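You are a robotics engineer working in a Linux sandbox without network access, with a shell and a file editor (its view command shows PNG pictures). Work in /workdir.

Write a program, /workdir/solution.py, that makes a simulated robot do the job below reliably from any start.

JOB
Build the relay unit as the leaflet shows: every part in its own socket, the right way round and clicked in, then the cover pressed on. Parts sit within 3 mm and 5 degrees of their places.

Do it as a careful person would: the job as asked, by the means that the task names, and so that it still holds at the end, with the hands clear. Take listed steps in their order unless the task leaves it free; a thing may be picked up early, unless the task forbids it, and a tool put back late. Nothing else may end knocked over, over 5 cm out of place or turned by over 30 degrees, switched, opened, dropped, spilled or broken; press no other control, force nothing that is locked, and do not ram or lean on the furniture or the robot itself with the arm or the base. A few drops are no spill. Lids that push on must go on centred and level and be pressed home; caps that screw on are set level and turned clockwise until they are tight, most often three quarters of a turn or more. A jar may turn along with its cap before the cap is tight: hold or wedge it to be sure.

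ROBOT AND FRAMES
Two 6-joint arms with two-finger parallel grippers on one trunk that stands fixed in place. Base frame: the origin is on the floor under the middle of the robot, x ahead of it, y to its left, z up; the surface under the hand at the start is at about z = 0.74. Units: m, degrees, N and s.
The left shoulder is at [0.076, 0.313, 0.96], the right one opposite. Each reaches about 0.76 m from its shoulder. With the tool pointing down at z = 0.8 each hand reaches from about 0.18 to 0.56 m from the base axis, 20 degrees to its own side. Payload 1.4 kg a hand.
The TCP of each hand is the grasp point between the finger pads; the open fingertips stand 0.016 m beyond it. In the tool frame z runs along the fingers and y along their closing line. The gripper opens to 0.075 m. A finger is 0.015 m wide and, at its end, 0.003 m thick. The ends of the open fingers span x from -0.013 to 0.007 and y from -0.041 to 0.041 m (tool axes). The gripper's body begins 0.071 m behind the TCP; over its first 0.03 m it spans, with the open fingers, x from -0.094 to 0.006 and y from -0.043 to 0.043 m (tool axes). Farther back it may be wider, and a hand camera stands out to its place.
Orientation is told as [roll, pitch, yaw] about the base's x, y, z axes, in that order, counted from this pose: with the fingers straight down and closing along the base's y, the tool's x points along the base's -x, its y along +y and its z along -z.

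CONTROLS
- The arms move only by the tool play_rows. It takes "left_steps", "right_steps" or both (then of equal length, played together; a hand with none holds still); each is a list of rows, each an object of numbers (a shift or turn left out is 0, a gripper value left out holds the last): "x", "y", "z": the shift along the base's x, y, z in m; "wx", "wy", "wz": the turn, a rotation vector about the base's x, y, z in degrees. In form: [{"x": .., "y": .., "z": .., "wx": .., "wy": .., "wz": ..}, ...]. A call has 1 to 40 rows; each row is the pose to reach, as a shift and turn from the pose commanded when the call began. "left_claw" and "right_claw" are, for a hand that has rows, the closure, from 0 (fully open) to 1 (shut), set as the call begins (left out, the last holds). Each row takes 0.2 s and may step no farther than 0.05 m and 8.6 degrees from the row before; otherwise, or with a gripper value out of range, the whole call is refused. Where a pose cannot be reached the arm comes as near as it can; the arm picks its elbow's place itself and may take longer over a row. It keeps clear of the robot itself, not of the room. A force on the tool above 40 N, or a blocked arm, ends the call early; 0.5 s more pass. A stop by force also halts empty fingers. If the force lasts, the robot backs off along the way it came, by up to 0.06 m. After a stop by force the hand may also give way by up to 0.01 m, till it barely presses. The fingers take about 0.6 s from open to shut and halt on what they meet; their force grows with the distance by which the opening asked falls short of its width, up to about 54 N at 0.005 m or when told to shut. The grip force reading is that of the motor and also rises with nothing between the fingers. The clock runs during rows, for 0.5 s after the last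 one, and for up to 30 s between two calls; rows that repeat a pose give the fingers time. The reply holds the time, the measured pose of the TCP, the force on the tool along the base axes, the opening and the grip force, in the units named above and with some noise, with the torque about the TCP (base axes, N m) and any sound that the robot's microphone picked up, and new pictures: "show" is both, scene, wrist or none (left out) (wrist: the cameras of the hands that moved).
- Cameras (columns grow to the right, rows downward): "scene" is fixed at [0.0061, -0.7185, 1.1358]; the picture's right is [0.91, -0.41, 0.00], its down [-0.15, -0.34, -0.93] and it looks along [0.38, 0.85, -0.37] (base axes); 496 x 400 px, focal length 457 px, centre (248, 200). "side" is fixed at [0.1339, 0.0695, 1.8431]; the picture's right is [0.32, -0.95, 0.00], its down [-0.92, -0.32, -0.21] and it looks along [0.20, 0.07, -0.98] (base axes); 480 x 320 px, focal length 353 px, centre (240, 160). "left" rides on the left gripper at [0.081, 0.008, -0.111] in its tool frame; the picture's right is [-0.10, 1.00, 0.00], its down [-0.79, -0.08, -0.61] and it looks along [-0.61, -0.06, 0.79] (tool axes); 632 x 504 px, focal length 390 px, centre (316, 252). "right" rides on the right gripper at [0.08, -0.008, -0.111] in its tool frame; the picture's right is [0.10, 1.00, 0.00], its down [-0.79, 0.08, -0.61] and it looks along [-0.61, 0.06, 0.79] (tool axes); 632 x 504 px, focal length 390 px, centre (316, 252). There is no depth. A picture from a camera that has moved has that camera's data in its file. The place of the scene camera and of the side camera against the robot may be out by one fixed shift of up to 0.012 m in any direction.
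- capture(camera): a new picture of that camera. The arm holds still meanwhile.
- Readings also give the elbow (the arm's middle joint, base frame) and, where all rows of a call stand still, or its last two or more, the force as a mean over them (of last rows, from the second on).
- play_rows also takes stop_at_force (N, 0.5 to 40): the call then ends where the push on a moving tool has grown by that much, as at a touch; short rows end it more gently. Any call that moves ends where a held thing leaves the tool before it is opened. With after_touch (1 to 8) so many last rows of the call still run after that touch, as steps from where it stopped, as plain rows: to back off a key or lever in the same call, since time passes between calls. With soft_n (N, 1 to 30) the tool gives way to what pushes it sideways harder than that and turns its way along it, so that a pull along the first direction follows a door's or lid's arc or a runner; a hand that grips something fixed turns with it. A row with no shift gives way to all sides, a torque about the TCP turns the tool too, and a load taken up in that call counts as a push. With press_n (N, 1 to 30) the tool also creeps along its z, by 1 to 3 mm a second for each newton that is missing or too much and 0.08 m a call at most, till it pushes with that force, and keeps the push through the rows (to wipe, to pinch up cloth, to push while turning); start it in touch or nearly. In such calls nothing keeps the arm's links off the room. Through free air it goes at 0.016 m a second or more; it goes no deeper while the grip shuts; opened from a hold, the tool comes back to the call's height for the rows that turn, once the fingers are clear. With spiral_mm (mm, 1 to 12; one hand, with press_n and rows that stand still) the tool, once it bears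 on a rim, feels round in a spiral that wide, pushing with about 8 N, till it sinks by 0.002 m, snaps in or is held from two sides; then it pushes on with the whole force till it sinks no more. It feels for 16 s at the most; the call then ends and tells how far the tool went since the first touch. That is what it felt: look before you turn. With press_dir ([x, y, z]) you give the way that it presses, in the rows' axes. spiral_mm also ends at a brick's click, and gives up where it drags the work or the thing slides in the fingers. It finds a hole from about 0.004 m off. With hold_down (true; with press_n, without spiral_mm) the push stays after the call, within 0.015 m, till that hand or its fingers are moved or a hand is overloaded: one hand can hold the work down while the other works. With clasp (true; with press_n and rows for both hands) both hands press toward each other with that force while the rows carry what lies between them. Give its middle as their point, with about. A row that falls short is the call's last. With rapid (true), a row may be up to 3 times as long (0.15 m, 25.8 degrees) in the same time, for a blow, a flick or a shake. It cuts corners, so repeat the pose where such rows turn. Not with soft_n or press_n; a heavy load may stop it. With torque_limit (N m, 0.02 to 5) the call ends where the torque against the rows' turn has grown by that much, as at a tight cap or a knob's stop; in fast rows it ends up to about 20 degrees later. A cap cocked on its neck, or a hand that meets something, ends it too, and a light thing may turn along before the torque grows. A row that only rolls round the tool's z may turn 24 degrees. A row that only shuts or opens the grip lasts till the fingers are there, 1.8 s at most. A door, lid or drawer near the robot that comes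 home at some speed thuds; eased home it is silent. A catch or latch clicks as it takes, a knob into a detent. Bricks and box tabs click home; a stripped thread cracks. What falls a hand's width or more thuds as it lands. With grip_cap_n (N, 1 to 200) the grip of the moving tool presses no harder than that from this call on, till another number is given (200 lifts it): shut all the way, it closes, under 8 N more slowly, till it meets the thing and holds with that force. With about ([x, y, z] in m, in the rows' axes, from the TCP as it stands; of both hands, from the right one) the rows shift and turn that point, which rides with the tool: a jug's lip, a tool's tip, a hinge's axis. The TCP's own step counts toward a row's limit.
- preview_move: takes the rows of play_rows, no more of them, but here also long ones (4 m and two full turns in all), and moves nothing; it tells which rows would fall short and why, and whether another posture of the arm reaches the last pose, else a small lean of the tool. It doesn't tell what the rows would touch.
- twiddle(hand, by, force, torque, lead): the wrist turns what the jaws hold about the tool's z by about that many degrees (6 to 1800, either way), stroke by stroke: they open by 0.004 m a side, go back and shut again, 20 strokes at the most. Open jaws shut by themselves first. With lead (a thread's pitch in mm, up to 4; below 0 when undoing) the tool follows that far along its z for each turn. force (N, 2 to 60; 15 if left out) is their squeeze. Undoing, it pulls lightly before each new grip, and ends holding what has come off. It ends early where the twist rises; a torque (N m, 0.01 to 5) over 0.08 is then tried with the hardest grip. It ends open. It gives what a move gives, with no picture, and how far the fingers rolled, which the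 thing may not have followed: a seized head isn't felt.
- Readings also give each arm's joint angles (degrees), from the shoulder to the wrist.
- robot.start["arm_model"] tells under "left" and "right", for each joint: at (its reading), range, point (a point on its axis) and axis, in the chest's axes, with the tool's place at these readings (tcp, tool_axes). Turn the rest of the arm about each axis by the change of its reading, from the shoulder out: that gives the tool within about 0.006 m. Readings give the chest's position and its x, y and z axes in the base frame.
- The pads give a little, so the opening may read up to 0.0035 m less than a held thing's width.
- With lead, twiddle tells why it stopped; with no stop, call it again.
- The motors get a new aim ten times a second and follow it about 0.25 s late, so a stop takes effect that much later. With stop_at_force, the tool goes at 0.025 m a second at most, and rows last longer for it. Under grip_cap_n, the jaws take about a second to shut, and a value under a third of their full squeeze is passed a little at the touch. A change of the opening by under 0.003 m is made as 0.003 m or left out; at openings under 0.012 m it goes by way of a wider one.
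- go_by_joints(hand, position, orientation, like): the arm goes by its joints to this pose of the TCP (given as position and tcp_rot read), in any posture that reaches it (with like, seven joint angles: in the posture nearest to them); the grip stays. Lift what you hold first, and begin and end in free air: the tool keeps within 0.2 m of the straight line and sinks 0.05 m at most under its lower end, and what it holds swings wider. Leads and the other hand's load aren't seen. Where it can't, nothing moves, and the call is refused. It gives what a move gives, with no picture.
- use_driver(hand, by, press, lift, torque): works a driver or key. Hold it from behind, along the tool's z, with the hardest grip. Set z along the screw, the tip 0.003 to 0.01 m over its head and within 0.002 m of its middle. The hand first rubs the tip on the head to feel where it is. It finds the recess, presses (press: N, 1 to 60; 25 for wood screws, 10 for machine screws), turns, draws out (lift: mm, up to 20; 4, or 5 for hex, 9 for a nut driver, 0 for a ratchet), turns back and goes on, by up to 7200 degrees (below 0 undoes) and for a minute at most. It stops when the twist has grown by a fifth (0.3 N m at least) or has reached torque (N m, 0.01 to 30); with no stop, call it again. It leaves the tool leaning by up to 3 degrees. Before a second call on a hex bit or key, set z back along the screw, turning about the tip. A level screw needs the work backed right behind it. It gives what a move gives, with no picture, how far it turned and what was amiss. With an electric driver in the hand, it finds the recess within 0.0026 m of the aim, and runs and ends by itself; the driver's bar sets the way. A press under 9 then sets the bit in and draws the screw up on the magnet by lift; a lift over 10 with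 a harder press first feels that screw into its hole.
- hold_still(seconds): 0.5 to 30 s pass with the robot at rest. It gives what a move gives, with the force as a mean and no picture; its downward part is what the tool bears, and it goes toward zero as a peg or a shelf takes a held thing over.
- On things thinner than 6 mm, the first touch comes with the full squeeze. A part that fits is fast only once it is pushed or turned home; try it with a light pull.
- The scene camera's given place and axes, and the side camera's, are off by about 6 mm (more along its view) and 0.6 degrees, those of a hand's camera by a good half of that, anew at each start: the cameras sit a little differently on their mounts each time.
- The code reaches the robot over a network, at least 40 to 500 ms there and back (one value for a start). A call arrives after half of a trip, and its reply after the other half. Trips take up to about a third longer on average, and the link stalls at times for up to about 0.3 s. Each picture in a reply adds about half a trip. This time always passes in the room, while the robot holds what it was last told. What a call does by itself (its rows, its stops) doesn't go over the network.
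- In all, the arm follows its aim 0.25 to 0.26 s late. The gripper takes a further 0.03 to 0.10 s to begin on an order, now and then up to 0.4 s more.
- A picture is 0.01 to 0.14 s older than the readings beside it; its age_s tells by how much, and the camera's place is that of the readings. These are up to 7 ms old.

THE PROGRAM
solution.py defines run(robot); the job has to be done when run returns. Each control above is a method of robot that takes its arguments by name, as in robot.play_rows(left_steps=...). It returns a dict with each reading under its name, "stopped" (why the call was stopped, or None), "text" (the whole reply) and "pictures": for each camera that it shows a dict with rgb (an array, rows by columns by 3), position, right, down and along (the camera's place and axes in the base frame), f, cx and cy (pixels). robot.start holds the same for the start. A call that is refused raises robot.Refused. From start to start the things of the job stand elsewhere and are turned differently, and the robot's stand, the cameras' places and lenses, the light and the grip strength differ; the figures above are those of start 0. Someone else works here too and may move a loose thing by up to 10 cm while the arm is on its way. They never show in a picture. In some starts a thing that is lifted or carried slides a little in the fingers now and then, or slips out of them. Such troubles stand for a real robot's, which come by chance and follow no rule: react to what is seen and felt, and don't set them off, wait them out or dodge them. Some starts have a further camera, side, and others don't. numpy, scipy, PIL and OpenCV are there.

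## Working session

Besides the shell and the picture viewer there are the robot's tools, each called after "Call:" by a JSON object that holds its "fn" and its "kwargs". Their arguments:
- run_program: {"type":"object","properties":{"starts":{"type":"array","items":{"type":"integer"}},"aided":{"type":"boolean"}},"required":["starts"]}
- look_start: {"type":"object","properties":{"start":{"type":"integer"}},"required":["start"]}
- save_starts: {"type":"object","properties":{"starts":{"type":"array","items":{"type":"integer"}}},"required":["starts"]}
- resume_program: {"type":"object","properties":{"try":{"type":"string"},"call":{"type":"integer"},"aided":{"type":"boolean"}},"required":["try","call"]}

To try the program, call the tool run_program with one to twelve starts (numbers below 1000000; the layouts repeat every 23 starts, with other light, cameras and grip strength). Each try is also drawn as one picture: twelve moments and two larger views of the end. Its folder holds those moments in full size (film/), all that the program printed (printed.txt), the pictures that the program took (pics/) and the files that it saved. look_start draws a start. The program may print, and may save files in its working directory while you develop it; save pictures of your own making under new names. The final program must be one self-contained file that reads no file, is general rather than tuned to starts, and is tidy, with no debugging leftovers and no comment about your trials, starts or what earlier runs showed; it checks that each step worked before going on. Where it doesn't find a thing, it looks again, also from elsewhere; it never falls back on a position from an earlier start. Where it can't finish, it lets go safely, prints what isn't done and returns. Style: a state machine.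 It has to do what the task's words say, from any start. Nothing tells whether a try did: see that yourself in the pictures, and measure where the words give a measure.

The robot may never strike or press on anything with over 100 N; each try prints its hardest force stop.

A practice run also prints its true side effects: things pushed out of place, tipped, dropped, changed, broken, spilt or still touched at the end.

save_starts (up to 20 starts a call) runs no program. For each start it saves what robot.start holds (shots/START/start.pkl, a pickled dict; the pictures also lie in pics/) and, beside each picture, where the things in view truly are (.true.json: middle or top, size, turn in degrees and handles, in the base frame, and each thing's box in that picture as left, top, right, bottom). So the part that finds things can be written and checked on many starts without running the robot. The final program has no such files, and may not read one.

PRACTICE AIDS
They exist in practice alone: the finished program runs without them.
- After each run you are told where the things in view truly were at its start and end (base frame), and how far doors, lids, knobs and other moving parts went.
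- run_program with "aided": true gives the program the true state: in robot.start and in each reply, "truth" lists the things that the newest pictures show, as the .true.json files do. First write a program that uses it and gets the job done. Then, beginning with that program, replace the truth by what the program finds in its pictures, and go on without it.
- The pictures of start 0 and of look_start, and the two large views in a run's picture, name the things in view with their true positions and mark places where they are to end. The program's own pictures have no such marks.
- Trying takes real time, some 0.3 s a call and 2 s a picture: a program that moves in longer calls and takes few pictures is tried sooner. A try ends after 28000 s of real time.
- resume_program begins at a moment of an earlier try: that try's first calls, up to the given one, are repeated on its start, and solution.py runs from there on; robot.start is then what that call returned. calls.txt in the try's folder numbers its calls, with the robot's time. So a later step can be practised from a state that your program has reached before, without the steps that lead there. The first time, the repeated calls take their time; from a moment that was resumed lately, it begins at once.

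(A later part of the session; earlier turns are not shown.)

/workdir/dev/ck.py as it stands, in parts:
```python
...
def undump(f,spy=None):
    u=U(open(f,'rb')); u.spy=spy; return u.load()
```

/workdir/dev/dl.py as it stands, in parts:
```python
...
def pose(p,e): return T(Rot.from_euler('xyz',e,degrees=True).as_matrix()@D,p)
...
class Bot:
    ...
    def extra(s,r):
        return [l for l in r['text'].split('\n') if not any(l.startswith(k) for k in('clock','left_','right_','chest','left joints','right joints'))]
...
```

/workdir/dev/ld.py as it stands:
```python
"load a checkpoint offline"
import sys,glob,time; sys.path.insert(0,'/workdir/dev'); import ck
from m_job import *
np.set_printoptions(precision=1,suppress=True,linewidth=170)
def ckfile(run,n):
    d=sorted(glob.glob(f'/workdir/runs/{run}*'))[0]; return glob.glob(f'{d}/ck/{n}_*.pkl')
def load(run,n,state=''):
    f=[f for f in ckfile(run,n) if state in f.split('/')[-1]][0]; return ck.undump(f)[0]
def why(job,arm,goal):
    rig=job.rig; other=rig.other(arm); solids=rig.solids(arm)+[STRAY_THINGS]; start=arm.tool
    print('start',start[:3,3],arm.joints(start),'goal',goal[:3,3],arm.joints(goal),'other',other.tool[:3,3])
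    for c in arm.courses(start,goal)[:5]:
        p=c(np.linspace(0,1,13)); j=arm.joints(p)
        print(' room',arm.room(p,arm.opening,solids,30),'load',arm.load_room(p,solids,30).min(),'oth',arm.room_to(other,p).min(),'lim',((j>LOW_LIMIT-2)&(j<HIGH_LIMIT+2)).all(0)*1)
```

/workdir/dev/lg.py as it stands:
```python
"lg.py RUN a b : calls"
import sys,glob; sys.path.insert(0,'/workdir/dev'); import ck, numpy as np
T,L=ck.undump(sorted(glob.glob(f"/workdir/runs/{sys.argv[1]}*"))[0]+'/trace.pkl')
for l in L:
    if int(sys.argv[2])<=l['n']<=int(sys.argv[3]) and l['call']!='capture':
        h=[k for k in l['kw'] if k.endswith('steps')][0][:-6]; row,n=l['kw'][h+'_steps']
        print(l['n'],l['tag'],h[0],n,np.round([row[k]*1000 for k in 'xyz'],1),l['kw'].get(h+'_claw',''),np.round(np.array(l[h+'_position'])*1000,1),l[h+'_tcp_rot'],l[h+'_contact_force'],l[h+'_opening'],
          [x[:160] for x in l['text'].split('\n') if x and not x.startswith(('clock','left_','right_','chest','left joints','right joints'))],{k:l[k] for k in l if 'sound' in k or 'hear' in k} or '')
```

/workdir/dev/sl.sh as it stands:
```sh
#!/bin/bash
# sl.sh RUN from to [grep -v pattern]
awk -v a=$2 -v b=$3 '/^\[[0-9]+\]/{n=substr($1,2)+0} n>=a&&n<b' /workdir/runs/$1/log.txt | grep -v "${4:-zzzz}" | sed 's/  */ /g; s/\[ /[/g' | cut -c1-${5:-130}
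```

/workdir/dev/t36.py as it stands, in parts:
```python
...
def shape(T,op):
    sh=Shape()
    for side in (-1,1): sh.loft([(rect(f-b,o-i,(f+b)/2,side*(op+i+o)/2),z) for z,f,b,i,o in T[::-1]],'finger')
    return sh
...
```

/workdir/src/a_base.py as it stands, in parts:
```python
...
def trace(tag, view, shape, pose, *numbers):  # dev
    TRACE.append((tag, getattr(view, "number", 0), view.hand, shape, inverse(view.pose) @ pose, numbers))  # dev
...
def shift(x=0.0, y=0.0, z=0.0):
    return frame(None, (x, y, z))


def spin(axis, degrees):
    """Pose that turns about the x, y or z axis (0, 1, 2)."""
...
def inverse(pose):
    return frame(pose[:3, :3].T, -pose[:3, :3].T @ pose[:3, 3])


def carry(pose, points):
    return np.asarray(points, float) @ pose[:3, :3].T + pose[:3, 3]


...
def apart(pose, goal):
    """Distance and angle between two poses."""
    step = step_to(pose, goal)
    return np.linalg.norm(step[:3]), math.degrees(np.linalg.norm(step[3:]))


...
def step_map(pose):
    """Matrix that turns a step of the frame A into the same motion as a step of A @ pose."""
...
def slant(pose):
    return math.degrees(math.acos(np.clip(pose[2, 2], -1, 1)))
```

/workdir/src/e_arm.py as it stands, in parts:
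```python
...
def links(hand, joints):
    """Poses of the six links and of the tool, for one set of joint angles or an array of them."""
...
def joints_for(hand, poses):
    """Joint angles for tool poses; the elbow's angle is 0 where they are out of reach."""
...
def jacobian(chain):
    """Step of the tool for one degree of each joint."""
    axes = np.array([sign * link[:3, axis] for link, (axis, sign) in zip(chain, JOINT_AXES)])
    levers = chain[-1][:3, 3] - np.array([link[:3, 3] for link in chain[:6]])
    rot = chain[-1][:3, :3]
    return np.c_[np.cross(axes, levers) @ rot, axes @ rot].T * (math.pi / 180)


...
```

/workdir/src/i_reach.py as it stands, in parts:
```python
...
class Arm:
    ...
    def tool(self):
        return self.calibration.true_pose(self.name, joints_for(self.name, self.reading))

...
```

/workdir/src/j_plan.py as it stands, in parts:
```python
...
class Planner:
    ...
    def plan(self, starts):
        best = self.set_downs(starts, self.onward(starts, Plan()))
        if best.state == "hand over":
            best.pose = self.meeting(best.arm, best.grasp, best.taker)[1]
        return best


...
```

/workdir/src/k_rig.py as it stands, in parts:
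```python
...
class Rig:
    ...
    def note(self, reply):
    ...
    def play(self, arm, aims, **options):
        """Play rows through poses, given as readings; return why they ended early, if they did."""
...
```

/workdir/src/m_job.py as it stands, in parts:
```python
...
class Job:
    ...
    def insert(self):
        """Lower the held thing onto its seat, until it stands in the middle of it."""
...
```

```bash
cd /workdir; sed -n '/^def fit_pose/,$p' src/d_fit.py; sed -n '/^def relay_kind/,/^def cover_shape/p' src/c_models.py; cd dev; python tr.py 027_start1 896 990 1027 z=520 c=3 tag=thing full=1;  ./sl.sh 027_start1 892 900 | head
```

```text
def fit_pose(shape, pose, views, reaches=(6, 3, 2), prior=None, trust=None, extras=(), blind=1):
    """Pose at which the shape's edges lie on the views' edges.

    Each reach is one pass that looks so many pixels across the edges; the first blind passes use the paints' own
    colours. prior is the pose expected beforehand, trust its information matrix.
    """
    prior = pose if prior is None else prior
    trust = stiffness(30, 20) if trust is None else trust
    info, quality, sketches = np.zeros((6, 6)), 0.0, []
    for number, reach in enumerate(reaches):
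        times = math.ceil(reach / 6)
        reach /= times
        sketches = [Sketch(view.shrunk(times), shape, pose, reach, number >= blind, extras) for view in views]
        sketches = [sketch for sketch in sketches if sketch.count >= 8]
        if not sketches:
            return Fit(pose, np.zeros((6, 6)), 0.0, [])
        for spread in np.geomspace(reach * 0.6, max(0.6, reach * 0.15), 9):
            info, push, found, wanted = np.zeros((6, 6)), np.zeros(6), 0.0, 1e-9
            for sketch in sketches:
                offsets, slopes = sketch.slopes(pose)
                gaps, sure = sketch.pulls(offsets, spread)
                weights = sure ** 2 / (0.3 + spread ** 2)
                info += (slopes.T * weights) @ slopes
                push += slopes.T @ (weights * gaps) * (1 + 0.25 / spread ** 2)
                found += sure @ sketch.strength
                wanted += sketch.strength.sum()
            pose = nudge(pose, np.linalg.solve(info + trust, push + trust @ step_to(pose, prior)))
            quality = found / wanted
    return Fit(pose, info, quality, sketches)
def relay_kind(colour):
    whole, body = box(13, 29, 0, 31.5), box(13, 29, 7.3, 30.4)
    return Kind(colour + " relay", relay_shape(colour), [whole], [(0, body), (1, body)], colour, (0, 2, 3, 4, 5), 6.4)


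def fuse_kind(colour):
    body = box(19, 4.5, 6.6, 19)
    return Kind(colour + " fuse", fuse_shape(colour), [body, box(14.7, 0.8, 0, 6.6)], [(0, body), (1, body)], colour,
                (2, 4), 7.1, True)


def block_kind():
    body = box(16, 14, 6.4, 19)
    return Kind("terminal block", block_shape(), [body, box(15.25, 8.15, 0, 6.4, 0, 1.05)], [(0, body), (1, body)], "green",
                range(6), 7.05)


def sink_kind():
    body = box(32, 20, 4, 20)
    return Kind("heat sink", sink_shape(), [body, box(27.2, 4.2, 0, 4)], [(0, body), (1, body)], "fin", range(1, 6), 5.3, True)


def radio_kind():
    can, sheet, pins = box(24.5, 19.3, 6.9, 14.4, -3.8), box(36, 22, 5, 6.9), box(27.8, 17.9, 0, 5)
    grips = [(0, can), (1, can), (0, sheet), (1, sheet), (1, box(15.85, 17.9, 0, 5, -4))]
    return Kind("radio module", radio_shape(), [can, sheet, pins], grips, "red", (0, 1), 6.2)


def board_kind():
    handle = box(27.9, 23.9, 0, 23.9)
    solids = [box(184, 114, -1.9, 0), handle, box(33, 12, 0, 5.3, 0, -41), box(33, 23, 0, 6.2, 0, 39)]
    for x in COLUMNS:
        solids += [box(17.4, 33.2, 0, 8.1, x), box(19.5, 6.4, 0, 7.1, x, 39), box(20.1, 13, 0, 7.1, x, -41)]
    return Kind("board", board_shape(), solids, [(0, handle), (1, handle)], depth=9.0)


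PALM = palm_shape()
NEST = Kind("nest", nest_shape(), [box(239.8, 169.9, 0, 10), box(208.8, 138.7, 10, 19)]
            + fence((192, 122.1), (184.5, 114.5), 19, 30))
TRAY_COLUMNS = (-72, -24, 24, 72)
LEFT_TRAY = tray_kind("left tray", 210.4, [rect(14.2, 30, x, -28, 3.9) for x in TRAY_COLUMNS] + [
    rect(29.4, 5.4, -45, 29), rect(17.4, 5.4, -49, 43), disc(2.4, 33.5, 36), disc(2.4, 56.5, 36)])
RIGHT_TRAY = tray_kind("right tray", 210.4, [rect(15.5, 2.4, x, -31) for x in TRAY_COLUMNS]
                       + [rect(16.1, 9, x, 30, 2.8) for x in TRAY_COLUMNS])
REST = tray_kind("rest", 200.4, ribs=(-62, 62))
RELAYS = {colour: relay_kind(colour) for colour in ("orange", "blue")}
FUSES = {colour: fuse_kind(colour) for colour in FUSE_COLOURS}
BLOCK, SINK, RADIO, BOARD = block_kind(), sink_kind(), radio_kind(), board_kind()
COVER = Kind("cover", cover_shape(), [box(198, 128, 0, 28), box(191, 45.6, 28, 46)], [(1, box(100, 45.6, 30, 46))],
             depth=8.0, symmetric=True)
SMALL_KINDS = [*RELAYS.values(), *FUSES.values(), BLOCK, SINK, RADIO]


def leaflet_kind():
    foot, top = rect(424, 200, 0, 100), rect(424, 47, 0, 176.5)
    shape = Shape()
    shape.loft([(foot, 0), (top, 272)], "paper")
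    return Kind("leaflet", shape.done(), [taper(foot, 0, top, 272)])


LEAFLET = leaflet_kind()
[892] 832s insert heat sink
 held 0.76 [-0.6 0. 1. 0.3 -0.3 -0.1]
 thing board 0.72 [0.9 0.9 -2.1 0.1 0.7 -0.4]
 held 0.75 [-0.5 0. 0.8 0. 0.2 0.1]
 thing board 0.52 [-0.5 0.3 0.1 -0.1 0.1 0. ]
TROUBLE 896 insert the board is not where it was
[896] 837s recover heat sink
[898] 839s hold heat sink
 held 0.76 [-0.2 -0.1 0.3 -0.1 -0.2 -0.1]
 plan left insert 1.52
```

View /workdir/view/a.png

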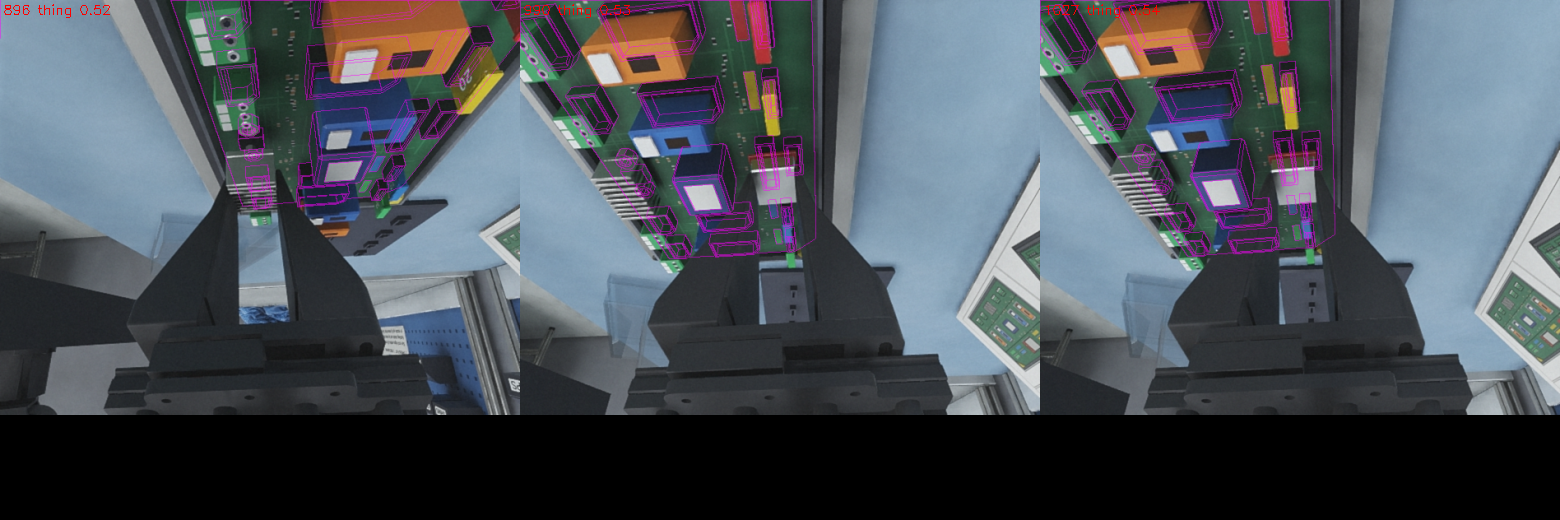

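```bash
cd /workdir/dev; cat > t40.py <<'E'
from ld import *
T,L=ck.undump('/workdir/runs/027_start1/trace.pkl')
seen={}
for l in L[-200:]:
    for t in l.get('truth') or []:
        seen[(t.get('name'),round(np.ravel(t.get('middle',t.get('top')))[1],2))]=t
for k,t in seen.items(): print(k[0],t.get('middle'),t.get('top'),t.get('size'))
for k in [BOARD,*SMALL_KINDS]: print(k.name,k.shape.low,k.shape.high)
E
python t40.py | cut -c1-150 | sort -u | head -40; ./sl.sh 027_start7 433 530 "choose\|review" 150 | head -60; python lg.py 027_start7 438 446 | cut -c1-140
```

```text
[433] 455s inspect orange relay
 first 140.71 0.92 [1. 0. -0.] [759.3 385.8 751.1]
[438] 462s pick orange relay
[438] 462s drag orange relay
 drag left tilt 48.00 [-55. 0. 0.] [7.7 77.8 47.2 11.3 14. -100.2]
 thing orange relay 0.90 [2.1 -1.4 4.7 -0.1 -0.2 0.2]
 dragged [1.3 -0.9 -1.6] [-53. -6.1 -11.3]
[445] 466s inspect orange relay
[447] 468s inspect orange relay
 first 131.08 0.92 [1. 0. -0.] [752. 382.8 751. ]
[453] 476s pick orange relay
[453] 476s drag orange relay
 drag left tilt 48.00 [-51.7 -18.8 0. ] [7.7 75.5 51.9 8.8 14. -100.2]
 thing orange relay 0.90 [3.4 0.5 2.8 0.3 -0.1 0.3]
 dragged [2.5 1.5 -1.2] [-51.3 -21.5 -8. ]
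[460] 480s inspect orange relay
[463] 484s inspect orange relay
 first 149.96 0.92 [1. 0. -0.] [745.8 383.5 750.3]
[468] 490s pick orange relay
[468] 490s drag orange relay
 drag left tilt 52.00 [-42.1 -35.4 0. ] [7.3 73.1 56.6 2.5 15.2 -77.3]
 thing orange relay 0.91 [1.5 -1.4 5.6 -0.3 -0.3 0.4]
 dragged [2.8 0. -1.6] [-39.6 -39.4 -11.2]
[475] 494s inspect orange relay
[478] 496s search orange relay
[480] 498s inspect orange relay
 first 149.74 0.92 [1. 0. -0.] [741.4 377.6 750.6]
[485] 504s pick orange relay
[485] 504s drag orange relay
 drag left tilt 48.00 [-35. 0. 0.] [7.2 71.9 59.5 4.9 14. -100.2]
 thing orange relay 0.90 [2.8 -1. 4.9 -0.1 -0.1 0.1]
 dragged [8.3 1.4 -3.8] [-33.8 -4.7 -4.7]
[492] 508s inspect orange relay
[494] 509s inspect orange relay
 first 146.35 0.92 [1. 0. -0.] [736.7 373.9 750.5]
[500] 516s pick orange relay
[500] 516s drag orange relay
 drag left tilt 48.00 [-32.9 -12. 0. ] [2.8 72.9 58. 3.7 2.5 86.5]
 thing orange relay 0.92 [3.1 1.8 2.3 0.3 -0.8 -0.5]
 dragged [0.6 0.9 -1. ] [-31.4 -12.1 -2.4]
[508] 521s inspect orange relay
[510] 523s inspect orange relay
 first 667.88 0.91 [1. -0. -0.] [731.2 371.2 749.2]
[513] 527s pick orange relay
[513] 527s drag orange relay
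 drag left tilt 48.00 [-40. -69.3 0. ] [12.1 70.1 63.1 1.4 -4.5 -83. ]
 thing orange relay 0.90 [-0.8 0.3 -0. 0.1 -0.3 0.4]
 dragged [2.6 0.9 -2. ] [-40.5 -67.1 -14.1]
[520] 531s inspect orange relay
[522] 532s search orange relay
[525] 535s inspect orange relay
 first 696.98 0.91 [1. -0. -0.] [730.2 368. 749.6]
[528] 539s pick orange relay
[528] 539s drag orange relay
 drag left tilt 44.00 [-35. 0. 0.] [2.3 71.3 57.3 10. 2.3 86.3]
 thing orange relay 0.92 [0.5 1.7 -0.2 0.3 -0.7 -0.5]
 dragged [3.3 -0.4 -0.7] [-29.1 1.5 -1.7]
439 drag l 1 [0. 0. 0.] 1.0 [694.3 391.6 819.5] [-38.8, -0.8, 96.3] [0.4, 0.0, 0.7] 0.0 [] 
440 drag l 5 [ 68.   -0.7 -35.3]  [764.4 392.2 789.4] [-46.5, -2.5, 114.9] [-0.3, 0.5, 1.3] 0.0 [] 
442 drag l 9 [-18.1  -3.6 -20.7]  [744.5 388.2 760.2] [-46.2, -2.5, 114.9] [3.0, -0.2, -0.8] 0.0 [] 
443 drag l 3 [0.6 0.1 4.8]  [742.9 389.5 759.8] [-45.6, -2.7, 114.9] [-8.7, -1.5, 1.1] 0.0 [] 
444 drag l 12 [-53.1  -2.  -15.2]  [692.5 384.  746.5] [-46.3, -2.9, 115.0] [1.3, -0.9, -1.6] 0.0 [] 
445 drag l 7 [ 2.4 -3.3 35.6]  [693.2 382.6 781.8] [-46.1, -3.0, 114.9] [1.2, 0.9, -1.4] 0.0 [] 
446 inspect l 5 [-24.   16.8   0.5]  [669.2 397.6 788. ] [-38.4, -0.4, 96.1] [-1.8, -0.4, 0.7] 0.0 [] Traceback (most recent call last):
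  File "/workdir/dev/t40.py", line 6, in <module>
    seen[(t.get('name'),round(np.ravel(t.get('middle',t.get('top')))[1],2))]=t
                              ~~~~~~~~~~~~~~~~~~~~~~~~~~~~~~~~~~~~~~^^^
IndexError: index 1 is out of bounds for axis 0 with size 1
```

```bash
cd /workdir/dev; cat > t40.py <<'E'
from ld import *
for run in ('027_start7','027_start0','027_start1'):
    T,L=ck.undump(f'/workdir/runs/{run}/trace.pkl')
    out=None
    for i,l in enumerate(L):
        if l['tag']=='push' and l['call']=='play_rows':
            h=[k for k in l['kw'] if k.endswith('steps')][0][:-6]
            if L[i-1]['tag']!='push':
                roll,pitch,yaw=l[h+'_tcp_rot']; r=shift(*1000*np.array(l[h+'_position']))@spin(2,yaw)@spin(1,pitch)@spin(0,roll)@spin(1,180)
                j=joints_for(h,r); lev=np.degrees(r[2,:3]@(step_map(shift(z=20))@jacobian(links(h,j)))[:3])
                print(); print(l['n'],h[0],'tilt %.0f'%(180-slant(r)),np.round(lev[1:5]).astype(int),end=' '); on=True
            if on: print('%.0f'%l[h+'_contact_force'][2]+('*' if 'snap' in l['text'] else '')+('R' if 'reach' in l['text'] else '')+('S' if l['stopped'] else ''),end=' ')
            if 'snap' in l['text']: on=False
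T,L=ck.undump('/workdir/runs/027_start1/trace.pkl')
tr=[l['truth'] for l in L[-200:] if l.get('truth')]
print(str(tr[-1])[:600])
E
python t40.py; python lg.py 027_start7 295 299
```

```text
58 l tilt 15 [-489 -255  -16  -91] 8 -1 1 -2 
136 l tilt 13 [-470 -258  -17   -1] 9 16* 
174 l tilt 14 [-477 -261  -18    1] 9 15* 
295 r tilt 50 [-579 -363 -137  -56] 8 12 11 11 1 
426 l tilt 28 [-512 -309  -74   21] 10 16 15* 
58 l tilt 3 [-381 -209    5   43] 8 1 1 -2 
127 l tilt 4 [-360 -191   30   -1] 9 15* 
198 l tilt 4 [-368 -196   27   -4] 9 15 21* 
259 r tilt 29 [-536 -301  -52  -40] 9 14* 
334 r tilt 32 [-512 -303  -63  -46] 9 14 16* 
395 l tilt 4 [-402 -227   -5   36] 10 17* 
54 l tilt 14 [-458 -245   -9   -5] 8 -0 -1 0 
81 l tilt 1 [-412 -197   45  -20] 9 15* 
114 l tilt 1 [-430 -213   31   31] 9 14* 
178 r tilt 2 [-433 -213   31   19] 10 15* 
237 r tilt 17 [-419 -251  -28   -6] 8 15* 
317 l tilt 17 [-451 -243   -6  -13] 8 17* 
378 l tilt 17 [-465 -251   -9  -12] 8 16* 
537 l tilt 32 [-514 -291  -49  -52] 9 16* 
614 r tilt 4 [-453 -233   11  -29] 8 16* 
671 l tilt 14 [-367 -221  -31  -84] 10 18* 
736 l tilt 2 [-403 -196   39   32] 11 16* 
787 l tilt 14 [-455 -247   -9   -6] 9 16* 
872 r tilt 15 [-385 -235  -19    3] 9 16* 
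943 r tilt 2 [-429 -215   22  -30] 8 17* 
1105 r tilt 13 [-493 -262  -14   -3] 9 16* 
1202 r tilt 2 [-454 -230   19  -33] 7 15* [{'name': 'relay board', 'centre': [0.433, 0.0, 0.775], 'size': [0.184, 0.114, 0.026], 'yaw': -90.0, 'tilt': 0, 'foot_top_z': [0.762, 0.787]}, {'name': 'orange relay', 'centre': [0.433, -0.072, 0.78], 'size': [0.013, 0.029, 0.031], 'yaw': -90.0, 'tilt': 0, 'foot_top_z': [0.765, 0.796]}, {'name': 'red fuse', 'centre': [0.472, 0.072, 0.775], 'size': [0.019, 0.005, 0.019], 'yaw': 90.0, 'tilt': 0, 'foot_top_z': [0.765, 0.784]}, {'name': 'terminal block', 'centre': [0.391, 0.072, 0.775], 'size': [0.016, 0.014, 0.019], 'yaw': -89.0, 'tilt': 0, 'foot_top_z': [0.765, 0.784]}, {'name': 'blue relay', 'c
295 push r 8 [-34.9 -24.7 -53.9]  [524.8  65.  805.2] [5.4, -49.9, -4.7] [-0.8, -0.1, 7.7] 0.0119 [] 
296 push r 4 [-10.3  -5.9 -13.6]  [523.7  65.6 804.2] [5.2, -50.1, -4.4] [0.6, 0.8, 11.5] 0.0119 [] 
297 push r 4 [-1.8 -0.  -1.9]  [523.7  65.8 804.1] [5.3, -50.3, -4.5] [0.8, 1.5, 10.6] 0.0119 [] 
298 push r 4 [-0.8 -0.4 -1.2]  [523.3  65.6 803.9] [5.4, -50.4, -4.4] [-0.4, 0.3, 10.6] 0.0119 [] 
299 push r 10 [48.4 31.7 73.6]  [525.5  64.8 808.5] [6.0, -51.2, -5.3] [0.1, 0.4, 1.4] 0.0119 [] 
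```

```bash
cd /workdir/dev; cat > t40.py <<'E'
from ld import *
T,L=ck.undump('/workdir/runs/027_start1/trace.pkl')
tr=[l['truth'] for l in L[-200:] if l.get('truth')]
seen={}
for t in sum(tr,[]): seen[t['name']]=t
for k,t in seen.items(): print(k,t.get('centre'),t.get('foot_top_z'))
E
python t40.py; cat normal.py; cd ..; cat > solution.py <<'E'
import sys; sys.path.insert(0,'/workdir/dev')
from devrun import *
import devrun
def run(robot):
    def hook(job):
        rig=job.rig; arm=job.plan.arm; rig.note(robot.start)
        T,L=ck.undump('/workdir/runs/027_start7/trace.pkl')
        for newtons,cap in ((9,90),(14,110),(17,130),(20,160),(23,190)):
            point=job.thing.pose[:3,3]
            joints = joints_for(arm.name, arm.reading)
            levers = (step_map(shift(*carry(inverse(arm.tool), point))) @ jacobian(links(arm.name, joints)))[:3] / 1000
            bend = np.degrees(np.degrees(-newtons * arm.tool[2, :3] @ levers) / JOINT_STIFFNESS)
            goal = joints + bend
            start = joints_for(arm.name, arm.aim)
            distance, degrees = apart(arm.aim, links(arm.name, goal)[-1])
            count = math.ceil(max(distance / 12, degrees / 2.5, 2))
            shares = np.minimum(1, np.arange(1, count + 3) / count)[:, None]
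            r=rig.play(arm, list(links(arm.name, start + shares * (goal - start))[-1]))
            print(newtons,apart(arm.reading,links(arm.name,goal)[-1]),arm.force,arm.reading[:3,3],r,rig.robot.extra())
    devrun.run(robot,resume='/workdir/runs/027_start7/ck/294_push.pkl',hook=hook,limit=0)
E
```

```text
relay board [0.433, 0.0, 0.775] [0.762, 0.787]
orange relay [0.433, 0.072, 0.78] [0.765, 0.796]
red fuse [0.472, 0.072, 0.775] [0.765, 0.784]
terminal block [0.391, -0.072, 0.775] [0.765, 0.784]
blue relay [0.433, -0.041, 0.78] [0.765, 0.796]
yellow fuse [0.472, 0.041, 0.775] [0.765, 0.784]
blue fuse [0.472, -0.041, 0.775] [0.765, 0.784]
green fuse [0.472, -0.072, 0.775] [0.765, 0.784]
radio module [0.472, 0.0, 0.773] [0.765, 0.78]
heat sink [0.392, 0.0, 0.775] [0.765, 0.785]
clear cover [0.433, 0.0, 0.787] [0.764, 0.81]
import sys; sys.path.insert(0,'/workdir/dev')
import devrun
def run(robot): devrun.run(robot,limit=1500)
```

Call:
{"fn": "resume_program", "kwargs": {"try": "027_start7", "call": 294, "aided": true}}

```text
start 7: the program ran to its end; ended at 480 s after 5 calls; force stops 0; side effects: ru relay2 is still touched; picture: runs/028_start7/film.png
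truly, at the start (base frame, m): relay board middle [0.418, 0.469, 0.766], turned -81.0 degrees; orange relay middle [0.637, 0.463, 0.754], turned 126.0 degrees; red fuse middle [0.429, 0.104, 0.742], turned -70.0 degrees; terminal block middle [0.394, -0.061, 0.747], turned -88.0 degrees; blue relay middle [0.57, 0.341, 0.763], turned -90.0 degrees; yellow fuse middle [0.632, 0.041, 0.742], turned 111.0 degrees; terminal block middle [0.342, -0.081, 0.747], turned 46.0 degrees; blue relay middle [0.559, 0.256, 0.754], turned -90.0 degrees; blue fuse middle [0.795, -0.233, 0.742], turned -108.0 degrees; terminal block middle [0.408, -0.008, 0.747], turned 115.0 degrees; orange relay middle [0.753, 0.395, 0.746], turned 65.0 degrees; green fuse middle [0.704, -0.09, 0.742], turned -140.0 degrees; terminal block middle [0.701, 0.083, 0.747], turned 60.0 degrees; radio module middle [0.662, 0.527, 0.748], turned 53.0 degrees; heat sink middle [0.347, 0.139, 0.75], turned -84.0 degrees; clear cover middle [0.414, -0.262, 0.763], turned 81.0 degrees
truly, at the end (base frame, m): relay board middle [0.534, 0.101, 0.775], turned -90.0 degrees; orange relay middle [0.534, 0.173, 0.78], turned -91.0 degrees; red fuse middle [0.429, 0.104, 0.742], turned -70.0 degrees; terminal block middle [0.394, -0.061, 0.747], turned -88.0 degrees; blue relay middle [0.534, 0.142, 0.78], turned -91.0 degrees; yellow fuse middle [0.632, 0.041, 0.742], turned 111.0 degrees; terminal block middle [0.342, -0.081, 0.747], turned 46.0 degrees; blue relay middle [0.537, 0.06, 0.786], turned -89.0 degrees; blue fuse middle [0.795, -0.233, 0.742], turned -108.0 degrees; terminal block middle [0.408, -0.008, 0.747], turned 115.0 degrees; orange relay middle [0.753, 0.395, 0.746], turned 65.0 degrees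; green fuse middle [0.704, -0.09, 0.742], turned -140.0 degrees; terminal block middle [0.701, 0.083, 0.747], turned 60.0 degrees; radio module middle [0.662, 0.527, 0.748], turned 53.0 degrees; heat sink middle [0.347, 0.139, 0.75], turned -84.0 degrees; clear cover middle [0.414, -0.262, 0.763], turned 81.0 degrees
9 (np.float64(73.38522401137126), 12.323144931578174) [1.5 2.2 9.2] [524.7  65.3 805.3] None []
14 (np.float64(114.18005186002779), 18.854320883978634) [-5.5 -3.2 13.6] [523.1  64.4 802.2] None []
17 (np.float64(151.88427555559227), 25.6402140859043) [-0.8 -0.3  0.7] [529.  67. 811.] stopped in row 5 (right hand): the arm was blocked; the commanded pose is now the measured one ['stops so far: 1', 'stopped in row 5 (right hand): the arm was blocked; the commanded pose is now the measured one']
20 (np.float64(166.31932777264822), 27.435315213964213) [-2.1 -3.7  0.8] [526.4  66.1 807.6] stopped in row 17 (right hand): the arm was blocked; the commanded pose is now the measured one ['stops so far: 2', 'stopped in row 17 (right hand): the arm was blocked; the commanded pose is now the measured one']
23 (np.float64(192.29444424558073), 31.77328205760736) [-4.1 -4.9  0.8] [526.7  67.7 808.3] stopped in row 18 (right hand): the arm was blocked; the commanded pose is now the measured one ['stops so far: 3', 'stopped in row 18 (right hand): the arm was blocked; the commanded pose is now the measured one']
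calls 299 troubles 0 done xxx------------- 8s
```

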